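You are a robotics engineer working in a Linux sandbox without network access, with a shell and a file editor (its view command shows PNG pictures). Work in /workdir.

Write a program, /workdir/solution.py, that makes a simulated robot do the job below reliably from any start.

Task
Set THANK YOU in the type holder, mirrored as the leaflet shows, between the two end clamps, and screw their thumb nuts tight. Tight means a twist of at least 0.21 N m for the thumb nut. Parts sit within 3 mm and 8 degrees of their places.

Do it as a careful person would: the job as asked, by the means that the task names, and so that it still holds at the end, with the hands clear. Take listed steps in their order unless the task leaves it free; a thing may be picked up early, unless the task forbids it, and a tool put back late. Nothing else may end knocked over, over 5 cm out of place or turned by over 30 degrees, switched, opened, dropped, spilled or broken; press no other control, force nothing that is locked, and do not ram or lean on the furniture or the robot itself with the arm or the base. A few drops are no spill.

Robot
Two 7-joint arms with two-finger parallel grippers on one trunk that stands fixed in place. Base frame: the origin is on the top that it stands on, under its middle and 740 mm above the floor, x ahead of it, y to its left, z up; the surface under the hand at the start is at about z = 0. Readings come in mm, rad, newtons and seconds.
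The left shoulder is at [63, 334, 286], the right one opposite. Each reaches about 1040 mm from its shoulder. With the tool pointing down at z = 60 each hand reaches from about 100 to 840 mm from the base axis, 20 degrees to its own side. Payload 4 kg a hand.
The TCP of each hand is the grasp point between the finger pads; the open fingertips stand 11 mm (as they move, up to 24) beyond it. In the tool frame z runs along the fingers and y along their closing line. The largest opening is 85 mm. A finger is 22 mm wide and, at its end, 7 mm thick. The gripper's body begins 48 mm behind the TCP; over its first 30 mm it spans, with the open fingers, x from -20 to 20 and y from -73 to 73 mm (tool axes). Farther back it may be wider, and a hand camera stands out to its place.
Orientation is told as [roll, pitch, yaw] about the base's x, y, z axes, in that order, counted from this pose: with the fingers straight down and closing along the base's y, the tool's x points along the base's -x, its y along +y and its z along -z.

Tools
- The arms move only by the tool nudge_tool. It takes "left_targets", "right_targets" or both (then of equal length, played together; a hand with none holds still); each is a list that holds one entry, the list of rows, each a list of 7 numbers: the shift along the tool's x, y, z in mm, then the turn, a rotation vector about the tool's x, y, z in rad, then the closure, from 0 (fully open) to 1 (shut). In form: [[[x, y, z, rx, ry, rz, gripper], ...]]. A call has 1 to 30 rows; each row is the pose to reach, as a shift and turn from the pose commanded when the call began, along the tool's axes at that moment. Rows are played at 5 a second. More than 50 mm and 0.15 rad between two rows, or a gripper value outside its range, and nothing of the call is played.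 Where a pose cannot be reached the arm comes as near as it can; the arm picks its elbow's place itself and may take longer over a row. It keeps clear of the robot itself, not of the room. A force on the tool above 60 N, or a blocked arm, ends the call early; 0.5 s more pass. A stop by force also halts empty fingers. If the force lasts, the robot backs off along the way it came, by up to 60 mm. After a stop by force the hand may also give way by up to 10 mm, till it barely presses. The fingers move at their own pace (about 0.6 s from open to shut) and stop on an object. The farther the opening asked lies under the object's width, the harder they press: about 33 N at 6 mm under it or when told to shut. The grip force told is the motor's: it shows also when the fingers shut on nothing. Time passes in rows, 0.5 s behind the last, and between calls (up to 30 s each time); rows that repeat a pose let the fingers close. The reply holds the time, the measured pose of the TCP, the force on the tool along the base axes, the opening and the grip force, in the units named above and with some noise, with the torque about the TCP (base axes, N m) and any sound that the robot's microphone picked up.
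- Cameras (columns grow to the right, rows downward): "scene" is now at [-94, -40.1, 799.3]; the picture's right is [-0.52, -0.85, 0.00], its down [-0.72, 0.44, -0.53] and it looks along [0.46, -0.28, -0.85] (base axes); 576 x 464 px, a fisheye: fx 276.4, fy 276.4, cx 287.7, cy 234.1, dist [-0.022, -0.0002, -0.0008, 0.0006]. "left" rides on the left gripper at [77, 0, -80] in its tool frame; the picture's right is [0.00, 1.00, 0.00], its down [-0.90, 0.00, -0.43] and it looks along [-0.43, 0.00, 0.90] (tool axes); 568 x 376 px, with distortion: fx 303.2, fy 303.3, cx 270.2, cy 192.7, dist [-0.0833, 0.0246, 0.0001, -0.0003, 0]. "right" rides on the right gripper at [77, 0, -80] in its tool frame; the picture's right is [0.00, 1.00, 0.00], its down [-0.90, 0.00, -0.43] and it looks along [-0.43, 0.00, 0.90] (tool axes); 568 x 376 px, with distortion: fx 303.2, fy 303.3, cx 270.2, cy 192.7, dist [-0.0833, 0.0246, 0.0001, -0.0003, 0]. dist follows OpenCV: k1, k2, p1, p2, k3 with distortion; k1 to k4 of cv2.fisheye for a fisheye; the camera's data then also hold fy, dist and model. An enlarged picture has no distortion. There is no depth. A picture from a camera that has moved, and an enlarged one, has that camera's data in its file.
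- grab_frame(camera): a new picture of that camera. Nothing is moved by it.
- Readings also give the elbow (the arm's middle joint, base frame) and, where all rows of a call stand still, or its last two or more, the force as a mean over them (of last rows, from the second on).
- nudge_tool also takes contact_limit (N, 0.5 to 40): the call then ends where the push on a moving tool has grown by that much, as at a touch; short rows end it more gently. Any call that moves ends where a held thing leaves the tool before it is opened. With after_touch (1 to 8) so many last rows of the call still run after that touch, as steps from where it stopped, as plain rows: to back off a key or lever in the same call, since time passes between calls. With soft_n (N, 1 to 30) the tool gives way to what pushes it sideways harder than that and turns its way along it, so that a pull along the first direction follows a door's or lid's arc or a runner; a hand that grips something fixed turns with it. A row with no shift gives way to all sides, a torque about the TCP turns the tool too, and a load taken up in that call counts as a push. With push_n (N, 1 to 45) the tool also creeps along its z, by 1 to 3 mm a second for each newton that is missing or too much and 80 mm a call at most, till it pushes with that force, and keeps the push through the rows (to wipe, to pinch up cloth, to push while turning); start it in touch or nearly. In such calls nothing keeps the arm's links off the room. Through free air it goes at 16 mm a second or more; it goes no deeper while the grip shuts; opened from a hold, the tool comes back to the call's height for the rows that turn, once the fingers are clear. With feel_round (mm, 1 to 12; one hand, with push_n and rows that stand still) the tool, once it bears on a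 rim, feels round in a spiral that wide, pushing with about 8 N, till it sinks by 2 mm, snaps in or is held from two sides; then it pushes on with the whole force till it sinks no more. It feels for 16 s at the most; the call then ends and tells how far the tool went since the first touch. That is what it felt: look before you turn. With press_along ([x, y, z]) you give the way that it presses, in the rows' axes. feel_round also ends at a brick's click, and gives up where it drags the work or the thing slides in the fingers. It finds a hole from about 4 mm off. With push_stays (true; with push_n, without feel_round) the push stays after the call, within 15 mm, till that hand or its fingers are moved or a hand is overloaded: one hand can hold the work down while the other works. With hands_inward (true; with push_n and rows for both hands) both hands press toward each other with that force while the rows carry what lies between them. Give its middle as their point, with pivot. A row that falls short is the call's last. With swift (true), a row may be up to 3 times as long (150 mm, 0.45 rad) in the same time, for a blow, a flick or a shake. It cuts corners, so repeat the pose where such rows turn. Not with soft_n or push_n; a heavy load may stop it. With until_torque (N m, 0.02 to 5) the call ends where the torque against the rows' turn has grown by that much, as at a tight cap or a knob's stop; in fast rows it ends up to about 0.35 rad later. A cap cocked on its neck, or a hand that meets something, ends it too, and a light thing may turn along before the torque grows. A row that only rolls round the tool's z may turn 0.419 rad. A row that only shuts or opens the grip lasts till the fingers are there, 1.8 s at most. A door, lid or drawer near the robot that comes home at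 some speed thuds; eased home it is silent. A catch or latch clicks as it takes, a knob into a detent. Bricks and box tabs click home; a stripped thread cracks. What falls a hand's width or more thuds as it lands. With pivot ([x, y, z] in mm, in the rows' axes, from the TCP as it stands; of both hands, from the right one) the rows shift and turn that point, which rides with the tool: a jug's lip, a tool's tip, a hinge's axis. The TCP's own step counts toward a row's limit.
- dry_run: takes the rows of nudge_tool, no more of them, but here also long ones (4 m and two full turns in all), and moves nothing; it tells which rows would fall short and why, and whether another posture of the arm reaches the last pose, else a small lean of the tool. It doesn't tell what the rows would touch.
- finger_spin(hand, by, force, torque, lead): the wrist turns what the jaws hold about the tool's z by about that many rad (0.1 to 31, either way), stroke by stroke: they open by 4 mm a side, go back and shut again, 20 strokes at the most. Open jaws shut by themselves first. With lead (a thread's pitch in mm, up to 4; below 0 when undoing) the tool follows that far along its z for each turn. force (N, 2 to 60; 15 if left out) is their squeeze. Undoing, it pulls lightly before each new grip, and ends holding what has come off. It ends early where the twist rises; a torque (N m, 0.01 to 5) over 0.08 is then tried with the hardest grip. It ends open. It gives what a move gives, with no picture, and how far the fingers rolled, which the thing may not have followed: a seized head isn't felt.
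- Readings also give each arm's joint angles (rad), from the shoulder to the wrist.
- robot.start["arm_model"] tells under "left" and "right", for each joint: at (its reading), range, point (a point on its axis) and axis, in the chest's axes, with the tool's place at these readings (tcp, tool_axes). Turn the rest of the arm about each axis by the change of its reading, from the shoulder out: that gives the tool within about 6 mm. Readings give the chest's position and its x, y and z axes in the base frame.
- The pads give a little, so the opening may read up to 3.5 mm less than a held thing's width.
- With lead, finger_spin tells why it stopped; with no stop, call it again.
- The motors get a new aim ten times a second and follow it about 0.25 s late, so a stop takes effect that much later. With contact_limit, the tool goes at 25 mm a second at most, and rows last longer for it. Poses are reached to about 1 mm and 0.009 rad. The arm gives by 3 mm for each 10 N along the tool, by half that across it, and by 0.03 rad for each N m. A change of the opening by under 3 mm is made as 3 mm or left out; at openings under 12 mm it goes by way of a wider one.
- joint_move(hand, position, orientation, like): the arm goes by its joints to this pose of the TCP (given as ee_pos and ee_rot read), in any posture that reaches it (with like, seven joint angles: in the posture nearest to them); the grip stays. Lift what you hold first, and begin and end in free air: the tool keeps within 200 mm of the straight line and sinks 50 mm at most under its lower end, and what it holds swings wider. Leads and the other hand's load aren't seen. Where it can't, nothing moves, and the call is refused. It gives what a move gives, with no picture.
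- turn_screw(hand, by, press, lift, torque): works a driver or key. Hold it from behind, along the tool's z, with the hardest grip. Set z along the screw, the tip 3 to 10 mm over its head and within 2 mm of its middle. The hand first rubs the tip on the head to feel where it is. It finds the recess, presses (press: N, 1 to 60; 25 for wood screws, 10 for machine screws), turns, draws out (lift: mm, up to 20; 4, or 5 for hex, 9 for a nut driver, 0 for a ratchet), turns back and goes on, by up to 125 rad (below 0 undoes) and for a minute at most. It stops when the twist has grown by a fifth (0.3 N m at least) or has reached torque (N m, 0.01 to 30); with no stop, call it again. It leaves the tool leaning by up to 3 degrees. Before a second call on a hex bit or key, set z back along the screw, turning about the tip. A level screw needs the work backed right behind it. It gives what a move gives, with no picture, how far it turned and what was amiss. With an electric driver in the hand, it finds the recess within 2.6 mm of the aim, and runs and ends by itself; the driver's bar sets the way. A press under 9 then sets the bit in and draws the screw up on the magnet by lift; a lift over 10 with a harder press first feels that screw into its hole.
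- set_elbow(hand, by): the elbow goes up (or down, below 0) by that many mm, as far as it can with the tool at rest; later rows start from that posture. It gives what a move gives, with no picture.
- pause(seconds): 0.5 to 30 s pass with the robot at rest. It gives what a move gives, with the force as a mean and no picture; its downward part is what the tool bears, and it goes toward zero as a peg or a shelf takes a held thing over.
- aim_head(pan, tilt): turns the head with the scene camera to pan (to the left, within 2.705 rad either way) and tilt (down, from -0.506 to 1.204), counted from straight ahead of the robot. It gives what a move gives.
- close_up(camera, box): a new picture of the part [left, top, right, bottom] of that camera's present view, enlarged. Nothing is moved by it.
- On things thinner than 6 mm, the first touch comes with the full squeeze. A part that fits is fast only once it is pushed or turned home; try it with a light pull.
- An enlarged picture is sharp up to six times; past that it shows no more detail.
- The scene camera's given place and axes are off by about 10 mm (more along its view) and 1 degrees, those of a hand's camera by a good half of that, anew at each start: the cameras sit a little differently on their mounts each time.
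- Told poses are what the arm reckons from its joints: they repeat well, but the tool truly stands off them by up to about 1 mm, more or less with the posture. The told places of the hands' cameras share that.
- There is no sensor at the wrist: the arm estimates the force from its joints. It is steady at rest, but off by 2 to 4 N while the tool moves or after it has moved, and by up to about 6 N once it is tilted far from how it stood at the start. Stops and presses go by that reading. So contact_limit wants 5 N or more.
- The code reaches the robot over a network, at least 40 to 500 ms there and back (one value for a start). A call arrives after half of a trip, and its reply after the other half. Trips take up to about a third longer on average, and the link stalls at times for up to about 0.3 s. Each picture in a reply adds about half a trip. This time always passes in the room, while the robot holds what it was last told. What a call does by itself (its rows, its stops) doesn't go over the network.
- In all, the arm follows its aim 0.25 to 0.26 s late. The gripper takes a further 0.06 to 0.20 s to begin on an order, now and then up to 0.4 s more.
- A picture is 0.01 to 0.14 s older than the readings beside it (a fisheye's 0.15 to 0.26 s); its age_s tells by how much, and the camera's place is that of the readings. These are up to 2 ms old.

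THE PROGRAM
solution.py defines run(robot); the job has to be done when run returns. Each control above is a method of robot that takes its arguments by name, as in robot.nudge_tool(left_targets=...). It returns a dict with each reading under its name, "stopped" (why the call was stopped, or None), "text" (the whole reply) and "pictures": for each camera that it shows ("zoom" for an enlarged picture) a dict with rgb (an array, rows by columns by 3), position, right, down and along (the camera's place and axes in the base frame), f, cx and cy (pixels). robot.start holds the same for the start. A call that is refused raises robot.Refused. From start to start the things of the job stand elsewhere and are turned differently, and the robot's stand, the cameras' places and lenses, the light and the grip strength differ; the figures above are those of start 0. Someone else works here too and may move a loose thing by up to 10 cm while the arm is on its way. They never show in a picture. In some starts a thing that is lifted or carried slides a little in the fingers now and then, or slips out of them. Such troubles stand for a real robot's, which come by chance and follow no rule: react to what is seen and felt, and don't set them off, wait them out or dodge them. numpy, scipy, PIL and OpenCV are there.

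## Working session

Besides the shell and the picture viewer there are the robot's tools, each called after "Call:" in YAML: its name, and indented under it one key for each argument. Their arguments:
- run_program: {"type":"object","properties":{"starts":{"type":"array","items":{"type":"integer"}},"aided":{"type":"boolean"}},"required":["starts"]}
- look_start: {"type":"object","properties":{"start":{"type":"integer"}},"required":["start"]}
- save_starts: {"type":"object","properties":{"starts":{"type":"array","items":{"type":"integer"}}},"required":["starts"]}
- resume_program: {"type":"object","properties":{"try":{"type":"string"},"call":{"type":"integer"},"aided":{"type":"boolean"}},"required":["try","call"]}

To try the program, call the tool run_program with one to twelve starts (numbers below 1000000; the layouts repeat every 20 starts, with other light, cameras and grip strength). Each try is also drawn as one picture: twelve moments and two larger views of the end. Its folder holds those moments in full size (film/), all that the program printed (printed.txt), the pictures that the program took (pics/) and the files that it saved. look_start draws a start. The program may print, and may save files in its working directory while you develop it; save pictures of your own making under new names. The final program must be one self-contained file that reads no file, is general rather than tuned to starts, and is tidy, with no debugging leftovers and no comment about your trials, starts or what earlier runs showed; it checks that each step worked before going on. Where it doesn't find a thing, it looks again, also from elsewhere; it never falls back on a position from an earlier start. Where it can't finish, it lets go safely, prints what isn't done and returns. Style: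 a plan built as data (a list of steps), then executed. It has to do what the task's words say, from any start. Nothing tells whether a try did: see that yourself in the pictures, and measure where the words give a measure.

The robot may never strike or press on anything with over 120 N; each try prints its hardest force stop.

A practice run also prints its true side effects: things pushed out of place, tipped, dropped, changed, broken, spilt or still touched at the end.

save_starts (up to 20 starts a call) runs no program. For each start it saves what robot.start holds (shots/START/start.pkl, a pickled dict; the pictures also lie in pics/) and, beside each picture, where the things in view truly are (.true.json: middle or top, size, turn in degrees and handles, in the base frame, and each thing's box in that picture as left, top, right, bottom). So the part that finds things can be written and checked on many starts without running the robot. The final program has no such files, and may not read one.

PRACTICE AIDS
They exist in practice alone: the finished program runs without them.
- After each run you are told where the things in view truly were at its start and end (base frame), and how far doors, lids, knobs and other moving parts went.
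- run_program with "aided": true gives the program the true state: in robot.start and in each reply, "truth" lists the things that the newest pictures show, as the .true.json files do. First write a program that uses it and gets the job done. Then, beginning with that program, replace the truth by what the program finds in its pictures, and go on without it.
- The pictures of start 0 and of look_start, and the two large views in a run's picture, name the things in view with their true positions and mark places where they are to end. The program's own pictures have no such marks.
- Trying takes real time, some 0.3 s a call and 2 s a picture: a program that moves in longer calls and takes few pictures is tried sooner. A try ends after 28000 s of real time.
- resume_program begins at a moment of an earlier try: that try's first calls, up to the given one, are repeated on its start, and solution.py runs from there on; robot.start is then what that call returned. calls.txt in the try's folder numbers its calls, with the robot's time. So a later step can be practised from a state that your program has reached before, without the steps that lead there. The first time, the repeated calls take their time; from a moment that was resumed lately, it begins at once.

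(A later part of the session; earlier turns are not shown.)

Call:
run_program:
  starts: [163,166,167,168,169,171,172,173,176,177,178,179]
  aided: true

```text
start 163: the program ran to its end; ended at 649 s after 377 calls; force stops 0; side effects: none; picture: runs/029_start163/film.png
truly, at the start (base frame, mm): letter t block middle [347.0, -140.0, 14.0], turned 12.0 degrees; letter h block middle [272.0, 457.0, 14.0], turned -172.0 degrees; letter a block middle [236.0, -167.0, 14.0], turned -31.0 degrees; letter n block middle [169.0, 346.0, 14.0], turned -40.0 degrees; letter k block middle [216.0, 153.0, 14.0], turned -61.0 degrees; heart block middle [402.0, 698.0, 14.0], turned 5.0 degrees; letter y block middle [445.0, 267.0, 14.0], turned -23.0 degrees; letter u block middle [442.0, 6.0, 14.0], turned 130.0 degrees; heart block middle [337.0, 463.0, 14.0], turned 160.0 degrees; end clamp middle [218.0, 605.0, 5.0], turned 74.0 degrees; end clamp middle [301.0, -6.0, 5.0], turned -66.0 degrees; thumb nut middle [446.0, 540.0, 7.0], turned 73.0 degrees; thumb nut middle [423.0, -119.0, 7.0], turned 56.0 degrees; leaflet middle [592.0, 268.0, 133.0], turned -88.0 degrees
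truly, at the end (base frame, mm): letter t block middle [353.0, 202.0, 26.0], turned -90.0 degrees; letter h block middle [353.0, 227.0, 26.0], turned -90.0 degrees; letter a block middle [352.0, 251.0, 26.0], turned -90.0 degrees; letter n block middle [352.0, 275.0, 26.0], turned -90.0 degrees; letter k block middle [353.0, 299.0, 26.0], turned -90.0 degrees; heart block middle [296.0, 203.0, 26.0], turned -90.0 degrees; letter y block middle [296.0, 227.0, 26.0], turned -90.0 degrees; letter o block middle [296.0, 251.0, 26.0], turned -90.0 degrees; letter u block middle [295.0, 275.0, 26.0], turned -90.0 degrees; heart block middle [295.0, 299.0, 26.0], turned -90.0 degrees; end clamp middle [324.0, 340.0, 17.0], turned 90.0 degrees; end clamp middle [325.0, 161.0, 17.0], turned -90.0 degrees; thumb nut middle [324.0, 350.0, 36.0], turned 116.0 degrees; thumb nut middle [324.0, 150.0, 36.0], turned 55.0 degrees
180 SLIP left [301.8, 609.6, 91.5]
180 Setback: the left arm was stopped on its way: stopped in row 8 (left hand): the held thing left the 
end 377 648.5

start 166: the program ran to its end; ended at 556 s after 347 calls; force stops 0; side effects: none; picture: runs/029_start166/film.png
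truly, at the start (base frame, mm): letter t block middle [394.0, -374.0, 14.0], turned 144.0 degrees; letter h block middle [25.0, -254.0, 14.0], turned -155.0 degrees; letter a block middle [387.0, -59.0, 14.0], turned 1.0 degrees; letter n block middle [485.0, -139.0, 14.0], turned 66.0 degrees; letter k block middle [245.0, -325.0, 14.0], turned -121.0 degrees; heart block middle [105.0, 151.0, 14.0], turned 161.0 degrees; letter y block middle [471.0, -345.0, 14.0], turned -24.0 degrees; letter o block middle [127.0, -100.0, 14.0], turned -144.0 degrees; letter u block middle [681.0, -344.0, 14.0], turned -133.0 degrees; heart block middle [253.0, 84.0, 14.0], turned 157.0 degrees; end clamp middle [144.0, 33.0, 5.0], turned 124.0 degrees; end clamp middle [558.0, -514.0, 5.0], turned -74.0 degrees; thumb nut middle [145.0, 241.0, 7.0], turned 153.0 degrees; thumb nut middle [559.0, -360.0, 7.0], turned 176.0 degrees; leaflet middle [543.0, 16.0, 133.0], turned -47.0 degrees
truly, at the end (base frame, mm): letter t block middle [389.0, -174.0, 26.0], turned -45.0 degrees; letter h block middle [372.0, -156.0, 26.0], turned 135.0 degrees; letter a block middle [354.0, -138.0, 26.0], turned -45.0 degrees; letter n block middle [337.0, -121.0, 26.0], turned 135.0 degrees; letter k block middle [320.0, -104.0, 26.0], turned -45.0 degrees; heart block middle [349.0, -214.0, 26.0], turned -45.0 degrees; letter y block middle [332.0, -197.0, 26.0], turned -45.0 degrees; letter o block middle [314.0, -179.0, 26.0], turned 135.0 degrees; letter u block middle [297.0, -162.0, 26.0], turned -45.0 degrees; heart block middle [280.0, -145.0, 26.0], turned -45.0 degrees; end clamp middle [399.0, -223.0, 17.0], turned -44.0 degrees; end clamp middle [271.0, -96.0, 17.0], turned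 135.0 degrees; thumb nut middle [406.0, -230.0, 36.0], turned -154.0 degrees; thumb nut middle [264.0, -89.0, 36.0], turned 175.0 degrees; leaflet middle [543.0, 16.0, 133.0], turned -47.0 degrees
end 347 555.6

start 167: the program ran to its end; ended at 547 s after 369 calls; force stops 0; side effects: none; picture: runs/029_start167/film.png
truly, at the start (base frame, mm): letter t block middle [299.0, 378.0, 14.0], turned 25.0 degrees; letter h block middle [366.0, 353.0, 14.0], turned -88.0 degrees; letter a block middle [236.0, 62.0, 14.0], turned 113.0 degrees; letter n block middle [374.0, 505.0, 14.0], turned -43.0 degrees; letter k block middle [499.0, 191.0, 14.0], turned -154.0 degrees; heart block middle [610.0, 423.0, 14.0], turned 124.0 degrees; letter y block middle [109.0, -102.0, 14.0], turned 18.0 degrees; letter o block middle [542.0, 367.0, 14.0], turned 29.0 degrees; letter u block middle [97.0, 194.0, 14.0], turned 124.0 degrees; heart block middle [801.0, 275.0, 14.0], turned 85.0 degrees; end clamp middle [581.0, 620.0, 5.0], turned 49.0 degrees; end clamp middle [164.0, 10.0, 5.0], turned 57.0 degrees; thumb nut middle [663.0, 376.0, 7.0], turned 3.0 degrees; thumb nut middle [311.0, -111.0, 7.0], turned -159.0 degrees; leaflet middle [556.0, 27.0, 133.0], turned -140.0 degrees
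truly, at the end (base frame, mm): letter t block middle [392.0, 176.0, 26.0], turned -135.0 degrees; letter h block middle [411.0, 192.0, 29.0], turned -135.0 degrees; letter a block middle [427.0, 212.0, 26.0], turned -135.0 degrees; letter n block middle [444.0, 229.0, 26.0], turned -135.0 degrees; letter k block middle [461.0, 246.0, 26.0], turned -135.0 degrees; heart block middle [421.0, 285.0, 26.0], turned -134.0 degrees; letter y block middle [370.0, 234.0, 26.0], turned -134.0 degrees; letter o block middle [387.0, 251.0, 26.0], turned 46.0 degrees; letter u block middle [404.0, 268.0, 26.0], turned -134.0 degrees; heart block middle [352.0, 217.0, 26.0], turned -135.0 degrees; end clamp middle [343.0, 167.0, 17.0], turned -135.0 degrees; end clamp middle [470.0, 294.0, 17.0], turned 46.0 degrees; thumb nut middle [477.0, 301.0, 36.0], turned 4.0 degrees; thumb nut middle [335.0, 160.0, 36.0], turned -159.0 degrees; leaflet middle [556.0, 27.0, 133.0], turned -140.0 degrees
195 Setback: the T block does not go down between the rails.
end 369 546.6

start 168: the program ran to its end; ended at 535 s after 343 calls; force stops 0; side effects: none; picture: runs/029_start168/film.png
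truly, at the start (base frame, mm): letter t block middle [539.0, -185.0, 14.0], turned 21.0 degrees; letter h block middle [111.0, 25.0, 14.0], turned -154.0 degrees; letter a block middle [184.0, -216.0, 14.0], turned 74.0 degrees; letter n block middle [111.0, -67.0, 14.0], turned 133.0 degrees; letter k block middle [269.0, -383.0, 14.0], turned -23.0 degrees; heart block middle [216.0, 153.0, 14.0], turned 8.0 degrees; letter y block middle [624.0, -385.0, 14.0], turned 123.0 degrees; letter o block middle [83.0, -156.0, 14.0], turned -11.0 degrees; letter u block middle [516.0, -240.0, 14.0], turned 15.0 degrees; heart block middle [271.0, 62.0, 14.0], turned 117.0 degrees; end clamp middle [-40.0, 102.0, 5.0], turned 120.0 degrees; end clamp middle [490.0, -364.0, 5.0], turned -9.0 degrees; thumb nut middle [-1.0, 249.0, 7.0], turned -99.0 degrees; thumb nut middle [450.0, -227.0, 7.0], turned 41.0 degrees; leaflet middle [454.0, 101.0, 133.0], turned -45.0 degrees
truly, at the end (base frame, mm): letter t block middle [318.0, -103.0, 26.0], turned -45.0 degrees; letter h block middle [301.0, -86.0, 26.0], turned 135.0 degrees; letter a block middle [284.0, -68.0, 26.0], turned -45.0 degrees; letter n block middle [267.0, -51.0, 26.0], turned 135.0 degrees; letter k block middle [249.0, -34.0, 26.0], turned -45.0 degrees; heart block middle [278.0, -143.0, 26.0], turned -44.0 degrees; letter y block middle [261.0, -126.0, 26.0], turned -44.0 degrees; letter o block middle [244.0, -109.0, 26.0], turned -45.0 degrees; letter u block middle [227.0, -92.0, 26.0], turned -45.0 degrees; heart block middle [210.0, -74.0, 26.0], turned -45.0 degrees; end clamp middle [328.0, -152.0, 17.0], turned -45.0 degrees; end clamp middle [201.0, -25.0, 17.0], turned 135.0 degrees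; thumb nut middle [335.0, -160.0, 36.0], turned -176.0 degrees; thumb nut middle [194.0, -18.0, 36.0], turned 43.0 degrees
307 Setback: the right arm cannot go the way that was planned.
end 343 535.4

start 169: the program ran to its end; ended at 542 s after 364 calls; force stops 0; side effects: none; picture: runs/029_start169/film.png
truly, at the start (base frame, mm): letter t block middle [254.0, -360.0, 14.0], turned 171.0 degrees; letter h block middle [120.0, -92.0, 14.0], turned -13.0 degrees; letter a block middle [496.0, -322.0, 14.0], turned 96.0 degrees; letter n block middle [271.0, 222.0, 14.0], turned -119.0 degrees; letter k block middle [296.0, -405.0, 14.0], turned 126.0 degrees; heart block middle [163.0, -288.0, 14.0], turned -49.0 degrees; letter y block middle [412.0, -170.0, 14.0], turned -69.0 degrees; letter o block middle [209.0, -79.0, 14.0], turned -140.0 degrees; letter u block middle [473.0, -616.0, 14.0], turned -141.0 degrees; heart block middle [262.0, -59.0, 14.0], turned 69.0 degrees; end clamp middle [68.0, 86.0, 5.0], turned 22.0 degrees; end clamp middle [434.0, -492.0, 5.0], turned -24.0 degrees; thumb nut middle [281.0, 96.0, 7.0], turned 156.0 degrees; thumb nut middle [734.0, -337.0, 7.0], turned 74.0 degrees; leaflet middle [526.0, -84.0, 133.0], turned -47.0 degrees
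truly, at the end (base frame, mm): letter t block middle [389.0, -244.0, 26.0], turned -45.0 degrees; letter h block middle [372.0, -227.0, 26.0], turned -45.0 degrees; letter a block middle [355.0, -210.0, 26.0], turned -45.0 degrees; letter n block middle [338.0, -193.0, 26.0], turned -45.0 degrees; letter k block middle [321.0, -176.0, 26.0], turned -44.0 degrees; heart block middle [349.0, -284.0, 26.0], turned -45.0 degrees; letter y block middle [332.0, -267.0, 26.0], turned -45.0 degrees; letter o block middle [315.0, -250.0, 26.0], turned -45.0 degrees; letter u block middle [297.0, -233.0, 26.0], turned -46.0 degrees; heart block middle [280.0, -216.0, 26.0], turned -46.0 degrees; end clamp middle [399.0, -294.0, 17.0], turned -45.0 degrees; end clamp middle [272.0, -167.0, 17.0], turned 135.0 degrees; thumb nut middle [264.0, -160.0, 36.0], turned 158.0 degrees; thumb nut middle [406.0, -301.0, 36.0], turned 119.0 degrees; leaflet middle [526.0, -84.0, 133.0], turned -47.0 degrees
end 364 542.1

start 171: the program ran to its end; ended at 682 s after 393 calls; force stops 0; side effects: none; picture: runs/029_start171/film.png
truly, at the start (base frame, mm): letter t block middle [167.0, -293.0, 14.0], turned -58.0 degrees; letter h block middle [381.0, -17.0, 14.0], turned 107.0 degrees; letter a block middle [306.0, -512.0, 14.0], turned 108.0 degrees; letter n block middle [247.0, -29.0, 14.0], turned -179.0 degrees; letter k block middle [160.0, -345.0, 14.0], turned -66.0 degrees; heart block middle [211.0, -137.0, 14.0], turned -157.0 degrees; letter y block middle [562.0, -479.0, 14.0], turned 58.0 degrees; letter o block middle [408.0, -97.0, 14.0], turned 54.0 degrees; letter u block middle [248.0, -539.0, 14.0], turned -30.0 degrees; heart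 block middle [415.0, -236.0, 14.0], turned 99.0 degrees; end clamp middle [154.0, 59.0, 5.0], turned 94.0 degrees; end clamp middle [387.0, -593.0, 5.0], turned 80.0 degrees; thumb nut middle [487.0, 104.0, 7.0], turned -61.0 degrees; thumb nut middle [443.0, -679.0, 7.0], turned -112.0 degrees; leaflet middle [559.0, -227.0, 133.0], turned -94.0 degrees
truly, at the end (base frame, mm): letter t block middle [352.0, -297.0, 26.0], turned -90.0 degrees; letter h block middle [353.0, -273.0, 26.0], turned 90.0 degrees; letter a block middle [352.0, -249.0, 26.0], turned -90.0 degrees; letter n block middle [352.0, -225.0, 26.0], turned 90.0 degrees; letter k block middle [352.0, -201.0, 26.0], turned -90.0 degrees; heart block middle [295.0, -201.0, 26.0], turned -90.0 degrees; letter y block middle [295.0, -273.0, 26.0], turned -90.0 degrees; letter o block middle [296.0, -249.0, 26.0], turned 90.0 degrees; letter u block middle [295.0, -225.0, 26.0], turned -90.0 degrees; heart block middle [296.0, -299.0, 26.0], turned -89.0 degrees; end clamp middle [324.0, -160.0, 17.0], turned 90.0 degrees; end clamp middle [324.0, -340.0, 17.0], turned -90.0 degrees; thumb nut middle [324.0, -150.0, 36.0], turned -87.0 degrees; thumb nut middle [324.0, -350.0, 36.0], turned -43.0 degrees
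107 Setback: the fingers did not get hold of the K.
364 SLIP right [328.7, -406.0, 96.5]
364 Setback: the right arm was stopped on its way: stopped in row 10 (right hand): the held thing left t
end 393 682.4

start 172: the program ran to its end; ended at 527 s after 328 calls; force stops 0; side effects: none; picture: runs/029_start172/film.png
truly, at the start (base frame, mm): letter t block middle [249.0, -50.0, 14.0], turned -48.0 degrees; letter h block middle [315.0, 515.0, 14.0], turned -42.0 degrees; letter a block middle [293.0, 285.0, 14.0], turned 132.0 degrees; letter n block middle [603.0, 300.0, 14.0], turned -10.0 degrees; letter k block middle [192.0, 207.0, 14.0], turned -41.0 degrees; heart block middle [375.0, 369.0, 14.0], turned 142.0 degrees; letter y block middle [228.0, 243.0, 14.0], turned -158.0 degrees; letter o block middle [803.0, 394.0, 14.0], turned -55.0 degrees; letter u block middle [97.0, -43.0, 14.0], turned 45.0 degrees; heart block middle [355.0, 310.0, 14.0], turned -166.0 degrees; end clamp middle [618.0, 440.0, 5.0], turned 29.0 degrees; end clamp middle [130.0, 64.0, 5.0], turned 147.0 degrees; thumb nut middle [748.0, 342.0, 7.0], turned -147.0 degrees; thumb nut middle [172.0, -95.0, 7.0], turned -153.0 degrees; leaflet middle [505.0, -6.0, 133.0], turned -132.0 degrees
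truly, at the end (base frame, mm): letter t block middle [392.0, 177.0, 26.0], turned -135.0 degrees; letter h block middle [410.0, 194.0, 26.0], turned -135.0 degrees; letter a block middle [427.0, 211.0, 26.0], turned -135.0 degrees; letter n block middle [444.0, 228.0, 26.0], turned 45.0 degrees; letter k block middle [460.0, 245.0, 26.0], turned -135.0 degrees; heart block middle [352.0, 216.0, 26.0], turned -135.0 degrees; letter y block middle [369.0, 234.0, 26.0], turned -134.0 degrees; letter o block middle [386.0, 251.0, 26.0], turned 46.0 degrees; letter u block middle [403.0, 268.0, 26.0], turned -134.0 degrees; heart block middle [420.0, 285.0, 26.0], turned -134.0 degrees; end clamp middle [469.0, 294.0, 17.0], turned 45.0 degrees; end clamp middle [342.0, 167.0, 17.0], turned -135.0 degrees; thumb nut middle [477.0, 301.0, 36.0], turned -146.0 degrees; thumb nut middle [335.0, 160.0, 36.0], turned -154.0 degrees
end 328 526.4

start 173: the program ran to its end; ended at 527 s after 329 calls; force stops 0; side effects: none; picture: runs/029_start173/film.png
truly, at the start (base frame, mm): letter t block middle [404.0, -390.0, 14.0], turned -66.0 degrees; letter h block middle [380.0, 115.0, 14.0], turned -7.0 degrees; letter a block middle [557.0, -455.0, 14.0], turned 33.0 degrees; letter n block middle [268.0, -325.0, 14.0], turned -92.0 degrees; letter k block middle [385.0, -516.0, 14.0], turned 87.0 degrees; heart block middle [246.0, -257.0, 14.0], turned 175.0 degrees; letter y block middle [239.0, -405.0, 14.0], turned 37.0 degrees; letter o block middle [295.0, -74.0, 14.0], turned 53.0 degrees; letter u block middle [682.0, -310.0, 14.0], turned -55.0 degrees; heart block middle [582.0, -282.0, 14.0], turned -106.0 degrees; end clamp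 middle [133.0, 7.0, 5.0], turned 123.0 degrees; end clamp middle [575.0, -610.0, 5.0], turned 10.0 degrees; thumb nut middle [224.0, -43.0, 7.0], turned -172.0 degrees; thumb nut middle [736.0, -471.0, 7.0], turned 38.0 degrees; leaflet middle [619.0, -56.0, 133.0], turned -46.0 degrees
truly, at the end (base frame, mm): letter t block middle [460.0, -245.0, 26.0], turned -45.0 degrees; letter h block middle [443.0, -227.0, 26.0], turned -45.0 degrees; letter a block middle [425.0, -210.0, 26.0], turned -45.0 degrees; letter n block middle [407.0, -192.0, 26.0], turned -45.0 degrees; letter k block middle [391.0, -175.0, 26.0], turned -45.0 degrees; heart block middle [419.0, -284.0, 26.0], turned -45.0 degrees; letter y block middle [402.0, -266.0, 26.0], turned -45.0 degrees; letter o block middle [385.0, -249.0, 26.0], turned 135.0 degrees; letter u block middle [367.0, -233.0, 26.0], turned -45.0 degrees; heart block middle [350.0, -216.0, 26.0], turned -45.0 degrees; end clamp middle [469.0, -294.0, 17.0], turned -46.0 degrees; end clamp middle [342.0, -166.0, 17.0], turned 135.0 degrees; thumb nut middle [335.0, -160.0, 36.0], turned -144.0 degrees; thumb nut middle [477.0, -301.0, 36.0], turned 40.0 degrees; leaflet middle [619.0, -56.0, 133.0], turned -46.0 degrees
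end 329 526.9

start 176: the program ran to its end; ended at 664 s after 446 calls; force stops 0; side effects: none; picture: runs/029_start176/film.png
truly, at the start (base frame, mm): letter t block middle [411.0, -201.0, 14.0], turned -33.0 degrees; letter h block middle [107.0, 128.0, 14.0], turned -172.0 degrees; letter a block middle [302.0, -379.0, 14.0], turned 89.0 degrees; letter n block middle [282.0, -50.0, 14.0], turned -154.0 degrees; letter k block middle [240.0, -474.0, 14.0], turned -4.0 degrees; heart block middle [161.0, -240.0, 14.0], turned 76.0 degrees; letter y block middle [331.0, -204.0, 14.0], turned 109.0 degrees; letter o block middle [-64.0, -66.0, 14.0], turned -68.0 degrees; letter u block middle [344.0, -76.0, 14.0], turned 22.0 degrees; heart block middle [277.0, 12.0, 14.0], turned -47.0 degrees; end clamp middle [-51.0, 151.0, 5.0], turned -119.0 degrees; end clamp middle [531.0, -348.0, 5.0], turned -45.0 degrees; thumb nut middle [37.0, 232.0, 7.0], turned 97.0 degrees; thumb nut middle [583.0, -267.0, 7.0], turned 137.0 degrees; leaflet middle [399.0, 88.0, 133.0], turned -46.0 degrees
truly, at the end (base frame, mm): letter t block middle [248.0, -103.0, 26.0], turned -45.0 degrees; letter h block middle [230.0, -86.0, 26.0], turned 135.0 degrees; letter a block middle [213.0, -69.0, 26.0], turned -45.0 degrees; letter n block middle [196.0, -52.0, 26.0], turned 135.0 degrees; letter k block middle [179.0, -35.0, 26.0], turned -45.0 degrees; heart block middle [208.0, -143.0, 26.0], turned -45.0 degrees; letter y block middle [191.0, -126.0, 26.0], turned -45.0 degrees; letter o block middle [174.0, -109.0, 26.0], turned -45.0 degrees; letter u block middle [156.0, -92.0, 26.0], turned -45.0 degrees; heart block middle [139.0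, -74.0, 26.0], turned -45.0 degrees; end clamp middle [258.0, -153.0, 17.0], turned -45.0 degrees; end clamp middle [130.0, -26.0, 17.0], turned 135.0 degrees; thumb nut middle [264.0, -160.0, 36.0], turned 36.0 degrees; thumb nut middle [123.0, -18.0, 36.0], turned -97.0 degrees; leaflet middle [399.0, 88.0, 133.0], turned -46.0 degrees
116 SLIP right [349.4, -492.6, 91.5]
116 Setback: the right arm was stopped on its way: stopped in row 8 (right hand): the held thing left th
end 446 664.1

start 177: the program ran to its end; ended at 466 s after 317 calls; force stops 0; side effects: none; picture: runs/029_start177/film.png
truly, at the start (base frame, mm): letter t block middle [264.0, -449.0, 14.0], turned -11.0 degrees; letter h block middle [439.0, -114.0, 14.0], turned -84.0 degrees; letter a block middle [497.0, -166.0, 14.0], turned 157.0 degrees; letter n block middle [38.0, -147.0, 14.0], turned 4.0 degrees; letter k block middle [536.0, -243.0, 14.0], turned -81.0 degrees; heart block middle [171.0, -20.0, 14.0], turned -67.0 degrees; letter y block middle [362.0, -439.0, 14.0], turned -116.0 degrees; letter o block middle [213.0, 72.0, 14.0], turned -160.0 degrees; letter u block middle [639.0, -456.0, 14.0], turned 177.0 degrees; heart block middle [192.0, -202.0, 14.0], turned -140.0 degrees; end clamp middle [98.0, 100.0, 5.0], turned 72.0 degrees; end clamp middle [486.0, -398.0, 5.0], turned -43.0 degrees; thumb nut middle [185.0, 126.0, 7.0], turned -123.0 degrees; thumb nut middle [683.0, -298.0, 7.0], turned -94.0 degrees; leaflet middle [468.0, 59.0, 133.0], turned -44.0 degrees
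truly, at the end (base frame, mm): letter t block middle [388.0, -173.0, 26.0], turned -45.0 degrees; letter h block middle [372.0, -156.0, 26.0], turned -45.0 degrees; letter a block middle [355.0, -139.0, 26.0], turned -45.0 degrees; letter n block middle [338.0, -122.0, 26.0], turned -45.0 degrees; letter k block middle [321.0, -105.0, 26.0], turned -45.0 degrees; heart block middle [281.0, -145.0, 26.0], turned -45.0 degrees; letter y block middle [332.0, -197.0, 26.0], turned -45.0 degrees; letter o block middle [315.0, -180.0, 26.0], turned 135.0 degrees; letter u block middle [298.0, -163.0, 26.0], turned -45.0 degrees; heart block middle [349.0, -214.0, 26.0], turned -45.0 degrees; end clamp middle [399.0, -223.0, 17.0], turned -45.0 degrees; end clamp middle [271.0, -96.0, 17.0], turned 135.0 degrees; thumb nut middle [264.0, -89.0, 36.0], turned -122.0 degrees; thumb nut middle [406.0, -230.0, 36.0], turned -92.0 degrees; leaflet middle [468.0, 59.0, 133.0], turned -44.0 degrees
end 317 466.1

start 178: the program ran to its end; ended at 497 s after 313 calls; force stops 0; side effects: none; picture: runs/029_start178/film.png
truly, at the start (base frame, mm): letter t block middle [586.0, -487.0, 14.0], turned 179.0 degrees; letter h block middle [328.0, -306.0, 14.0], turned 38.0 degrees; letter a block middle [476.0, -298.0, 14.0], turned 109.0 degrees; letter n block middle [163.0, -98.0, 14.0], turned 141.0 degrees; letter k block middle [608.0, -407.0, 14.0], turned -88.0 degrees; heart block middle [204.0, 193.0, 14.0], turned 114.0 degrees; letter y block middle [305.0, -462.0, 14.0], turned 43.0 degrees; letter o block middle [65.0, -119.0, 14.0], turned 4.0 degrees; letter u block middle [228.0, -230.0, 14.0], turned -80.0 degrees; heart block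 middle [51.0, 221.0, 14.0], turned -156.0 degrees; end clamp middle [123.0, 114.0, 5.0], turned 144.0 degrees; end clamp middle [498.0, -401.0, 5.0], turned -66.0 degrees; thumb nut middle [253.0, 115.0, 7.0], turned -112.0 degrees; thumb nut middle [701.0, -334.0, 7.0], turned -108.0 degrees; leaflet middle [509.0, -61.0, 133.0], turned -41.0 degrees
truly, at the end (base frame, mm): letter t block middle [390.0, -175.0, 26.0], turned -45.0 degrees; letter h block middle [372.0, -156.0, 26.0], turned -46.0 degrees; letter a block middle [355.0, -139.0, 26.0], turned -45.0 degrees; letter n block middle [337.0, -122.0, 26.0], turned 135.0 degrees; letter k block middle [320.0, -105.0, 26.0], turned -45.0 degrees; heart block middle [280.0, -145.0, 26.0], turned -45.0 degrees; letter y block middle [331.0, -196.0, 26.0], turned -45.0 degrees; letter o block middle [314.0, -179.0, 26.0], turned -44.0 degrees; letter u block middle [297.0, -162.0, 26.0], turned -45.0 degrees; heart block middle [350.0, -214.0, 26.0], turned -45.0 degrees; end clamp middle [271.0, -97.0, 17.0], turned 135.0 degrees; end clamp middle [399.0, -224.0, 17.0], turned -46.0 degrees; thumb nut middle [264.0, -89.0, 36.0], turned -111.0 degrees; thumb nut middle [406.0, -231.0, 36.0], turned -106.0 degrees
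end 313 497.3

start 179: the program ran to its end; ended at 298 s after 192 calls; force stops 0; side effects: none; picture: runs/029_start179/film.png
truly, at the start (base frame, mm): letter t block middle [231.0, -499.0, 14.0], turned -19.0 degrees; letter h block middle [387.0, -308.0, 14.0], turned 114.0 degrees; letter a block middle [189.0, -277.0, 14.0], turned 112.0 degrees; letter n block middle [166.0, -206.0, 14.0], turned 95.0 degrees; letter k block middle [337.0, -453.0, 14.0], turned -51.0 degrees; heart block middle [476.0, 71.0, 14.0], turned -130.0 degrees; letter y block middle [278.0, -391.0, 14.0], turned 70.0 degrees; letter o block middle [390.0, -95.0, 14.0], turned -144.0 degrees; letter u block middle [470.0, -541.0, 14.0], turned -109.0 degrees; heart block middle [270.0, -22.0, 14.0], turned 75.0 degrees; end clamp middle [139.0, 174.0, 5.0], turned 110.0 degrees; end clamp middle [299.0, -615.0, 5.0], turned -157.0 degrees; thumb nut middle [245.0, 51.0, 7.0], turned 127.0 degrees; thumb nut middle [428.0, -608.0, 7.0], turned -29.0 degrees; leaflet middle [543.0, -200.0, 133.0], turned -90.0 degrees
truly, at the end (base frame, mm): letter t block middle [231.0, -499.0, 14.0], turned -19.0 degrees; letter h block middle [387.0, -308.0, 14.0], turned 114.0 degrees; letter a block middle [189.0, -277.0, 14.0], turned 112.0 degrees; letter n block middle [166.0, -206.0, 14.0], turned 95.0 degrees; letter k block middle [337.0, -453.0, 14.0], turned -51.0 degrees; heart block middle [476.0, 71.0, 14.0], turned -130.0 degrees; letter y block middle [278.0, -391.0, 14.0], turned 70.0 degrees; letter o block middle [390.0, -95.0, 14.0], turned -144.0 degrees; letter u block middle [470.0, -541.0, 14.0], turned -109.0 degrees; heart block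 middle [270.0, -22.0, 14.0], turned 75.0 degrees; end clamp middle [273.0, -111.0, 17.0], turned 90.0 degrees; end clamp middle [352.0, -147.0, 17.0], turned -153.0 degrees; thumb nut middle [245.0, 51.0, 7.0], turned 127.0 degrees; thumb nut middle [428.0, -608.0, 7.0], turned -29.0 degrees; leaflet middle [543.0, -200.0, 133.0], turned -90.0 degrees
86 SLIP right [306.6, -110.9, 92.2]
86 Setback: the right arm was stopped on its way: stopped in row 13 (right hand): the held thing left t
99 Setback: there is no way to take the clamp.
108 Setback: there is no way to take the clamp.
114 Setback: there is no way to take the clamp.
120 Setback: there is no way to take the clamp.
126 Setback: there is no way to take the clamp.
132 Setback: there is no way to take the clamp.
138 Setback: there is no way to take the clamp.
144 Setback: there is no way to take the clamp.
150 Setback: there is no way to take the clamp.
156 Setback: there is no way to take the clamp.
162 Setback: there is no way to take the clamp.
168 Setback: there is no way to take the clamp.
174 Setback: there is no way to take the clamp.
180 Setback: there is no way to take the clamp.
186 Setback: there is no way to take the clamp.
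192 Setback: there is no way to take the clamp.
end 192 297.8
```

```bash
cd /workdir; ls; ls runs 2>/dev/null | tail; cat lg.sh; ./lg.sh 029_start179 80 115
```

```text
brief.sh
build.sh
dbg.py
ed.py
explib.py
lg.sh
mont.py
pics
pv.py
runs
shots
sol.py
solution.py
src
start0
tmp
vis.py
029_start167
029_start168
029_start169
029_start171
029_start172
029_start173
029_start176
029_start177
029_start178
029_start179
#!/bin/sh
# lg.sh RUN FROM TO [WIDTH]
awk -v a=$2 -v b=$3 '/^\[/{n=substr($1,2)+0} {if(n>=a&&n<=b)print}' /workdir/runs/$1/log.txt | sed -E 's/ q \[[^]]*\]//; s/ cpu [0-9.]+//; s/ t[0-9]+ r[0-9]+\]/]/; s/ +/ /g' | cut -c1-${4:-170}
[80] nudge r 14 [296.7, -615.9, 92.3] [-0.004, -0.003, 2.046] F [0.5, 0.5, 1.4] w 67.5 3.9 
[81] notice clamp[292, -620, -153] nut[427, -609, -90] | A H K N O T U Y clamp heart heart nut nut unseen 322
[81] fit share 1.00 n 106 d [ 1.09 -2.42 -0.09 0.03 -0.04 -3.58] at [ 290.22 -618.48 -0.51 -2.73]
[82] nudge r 19 {'contact_limit': 14} [299.6, -614.3, 21.9] [0.007, 0.0, 1.979] F [-0.6, -0.7, 1.1] w 67.5 5.4 
[83] nudge r 1 [299.3, -614.3, 22.0] [0.007, 0.0, 1.979] F [-0.7, -1.3, 1.8] w 56.8 2.0 
[84] nudge r 2 [299.8, -613.7, 92.5] [0.002, -0.002, 1.981] F [1.2, 0.0, 0.9] w 56.8 1.8 
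[86] nudge r 17 [306.6, -110.9, 92.2] [-0.003, -0.073, 1.807] F [1.5, -0.6, 0.8] w 0.0 5.1 ['stopped in row 13 (right hand): the held thing left the tool; the commanded p
Setback: the right arm was stopped on its way: stopped in row 13 (right hand): the held thing left the tool; the commanded pose is now the measured one.
[87] nudge r 1 [306.5, -110.9, 92.3] [-0.003, -0.075, 1.807] F [1.3, -0.7, 1.2] w 67.2 1.6 
[87] SEARCH clamp 1
[89] nudge r 4 [339.8, -169.5, 220.0] [0.0, 0.0, 2.093] F [1.2, 0.3, 0.8] w 67.2 1.3 
[90] notice heart[272, -23, 72] heart[477, 70, -126] O[390, -95, 36] A[192, -275, 108] clamp[341, -149, -153] N[170, -206, -90] nut[246, 52, -90] | A H K N O T U Y clamp 
[90] blobs 1 [[517.0, -148.0]]
[90] plan hang the clamp at x 100, y 0: NONE
[90] EXAMINE clamp [ 340.73 -149.09 5.1 ]
[92] nudge r 2 [373.9, -206.7, 220.4] [0.004, -0.002, 2.091] F [2.1, -1.2, 0.4] w 67.2 2.0 
[93] notice heart[272, -23, 81] O[390, -95, 36] A[192, -276, 108] N[170, -206, -90] H[387, -306, -63] clamp[341, -147, -153] | A H K N O T U Y clamp heart heart nut nut u
[93] blobs 17 [[337.0, -145.0], [337.0, -148.0], [352.0, -142.0], [352.0, -145.0], [355.0, -142.0]]
[95] nudge r 8 [408.1, -149.0, 220.2] [0.004, 0.0, -3.141] F [0.8, -0.8, 0.9] w 67.2 2.6 
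[96] notice O[391, -94, 36] Y[281, -390, 72] H[390, -306, -63] clamp[342, -151, -153] nut[253, 45, -90] | A H K N O T U Y clamp heart heart nut nut unseen 266
[96] blobs 12 [[361.0, -142.0], [358.0, -142.0], [367.0, -139.0], [364.0, -142.0], [367.0, -142.0]]
[98] nudge r 8 [373.3, -91.5, 220.0] [0.007, 0.0, -2.089] F [1.7, -0.2, 0.5] w 67.2 1.9 
[99] notice heart[272, -22, 72] O[390, -94, 36] nut[246, 52, -90] clamp[344, -152, -153] | A H K N O T U Y clamp heart heart nut nut unseen 261
Setback: there is no way to take the clamp.
[99] plan hang the clamp at x 100, y 0: NONE
[99] EXAMINE clamp [ 343.74 -152.08 5.1 ]
[101] nudge r 1 [377.1, -94.4, 220.5] [0.005, 0.0, -2.093] F [0.9, -0.1, 0.7] w 67.2 0.9 
[102] notice heart[272, -22, 72] O[390, -94, 36] nut[246, 52, -90] clamp[344, -152, -153] | A H K N O T U Y clamp heart heart nut nut unseen 261
[102] blobs 11 [[361.0, -142.0], [358.0, -145.0], [367.0, -139.0], [364.0, -142.0], [367.0, -142.0]]
[104] nudge r 8 [310.2, -94.0, 219.9] [0.004, -0.002, -1.049] F [2.1, -0.8, 1.8] w 67.2 2.6 
[105] notice heart[476, 72, -126] heart[271, -22, 72] O[391, -94, 36] H[388, -305, -63] A[191, -274, 108] N[169, -205, -90] clamp[346, -155, -153] | A H K N O T U Y clamp
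[105] blobs 7 [[343.0, -160.0], [364.0, -142.0], [364.0, -145.0], [367.0, -145.0], [355.0, -109.0]]
[107] nudge r 8 [310.1, -151.8, 150.1] [0.004, 0.002, 0.004] F [2.2, -0.4, 2.2] w 67.2 2.0 
[108] notice heart[271, -21, 72] O[390, -93, 36] H[388, -305, -63] clamp[342, -153, -153] | A H K N O T U Y clamp heart heart nut nut unseen 260
Setback: there is no way to take the clamp.
[108] plan hang the clamp at x 100, y 0: NONE
[108] EXAMINE clamp [ 341.74 -153.09 5.1 ]
[110] nudge r 1 [309.1, -152.9, 149.6] [0.002, 0.002, 0.0] F [0.0, -0.6, 2.4] w 67.2 0.8 
[111] notice heart[271, -21, 72] O[390, -93, 36] H[387, -306, -63] clamp[342, -153, -153] | A H K N O T U Y clamp heart heart nut nut unseen 260
[111] blobs 11 [[346.0, -151.0], [349.0, -151.0], [358.0, -145.0], [361.0, -145.0], [364.0, -145.0]]
[113] nudge r 8 [325.1, -124.3, 150.2] [0.0, 0.002, -1.045] F [1.3, 0.2, 0.3] w 67.2 3.8 
[114] fit share 0.69 n 58 d [-0. -0.54 0. 0.02 -0.05 -0.05] at [ 684.21 -160.67 0.35 -1.57]
[114] notice O[389, -94, 36] H[388, -305, -63] A[191, -274, 117] clamp[343, -152, -153] | A H K N O T U Y clamp heart heart nut nut unseen 260
Setback: there is no way to take the clamp.
[114] plan hang the clamp at x 100, y 0: NONE
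[114] EXAMINE clamp [ 342.74 -152.08 5.1 ]
```

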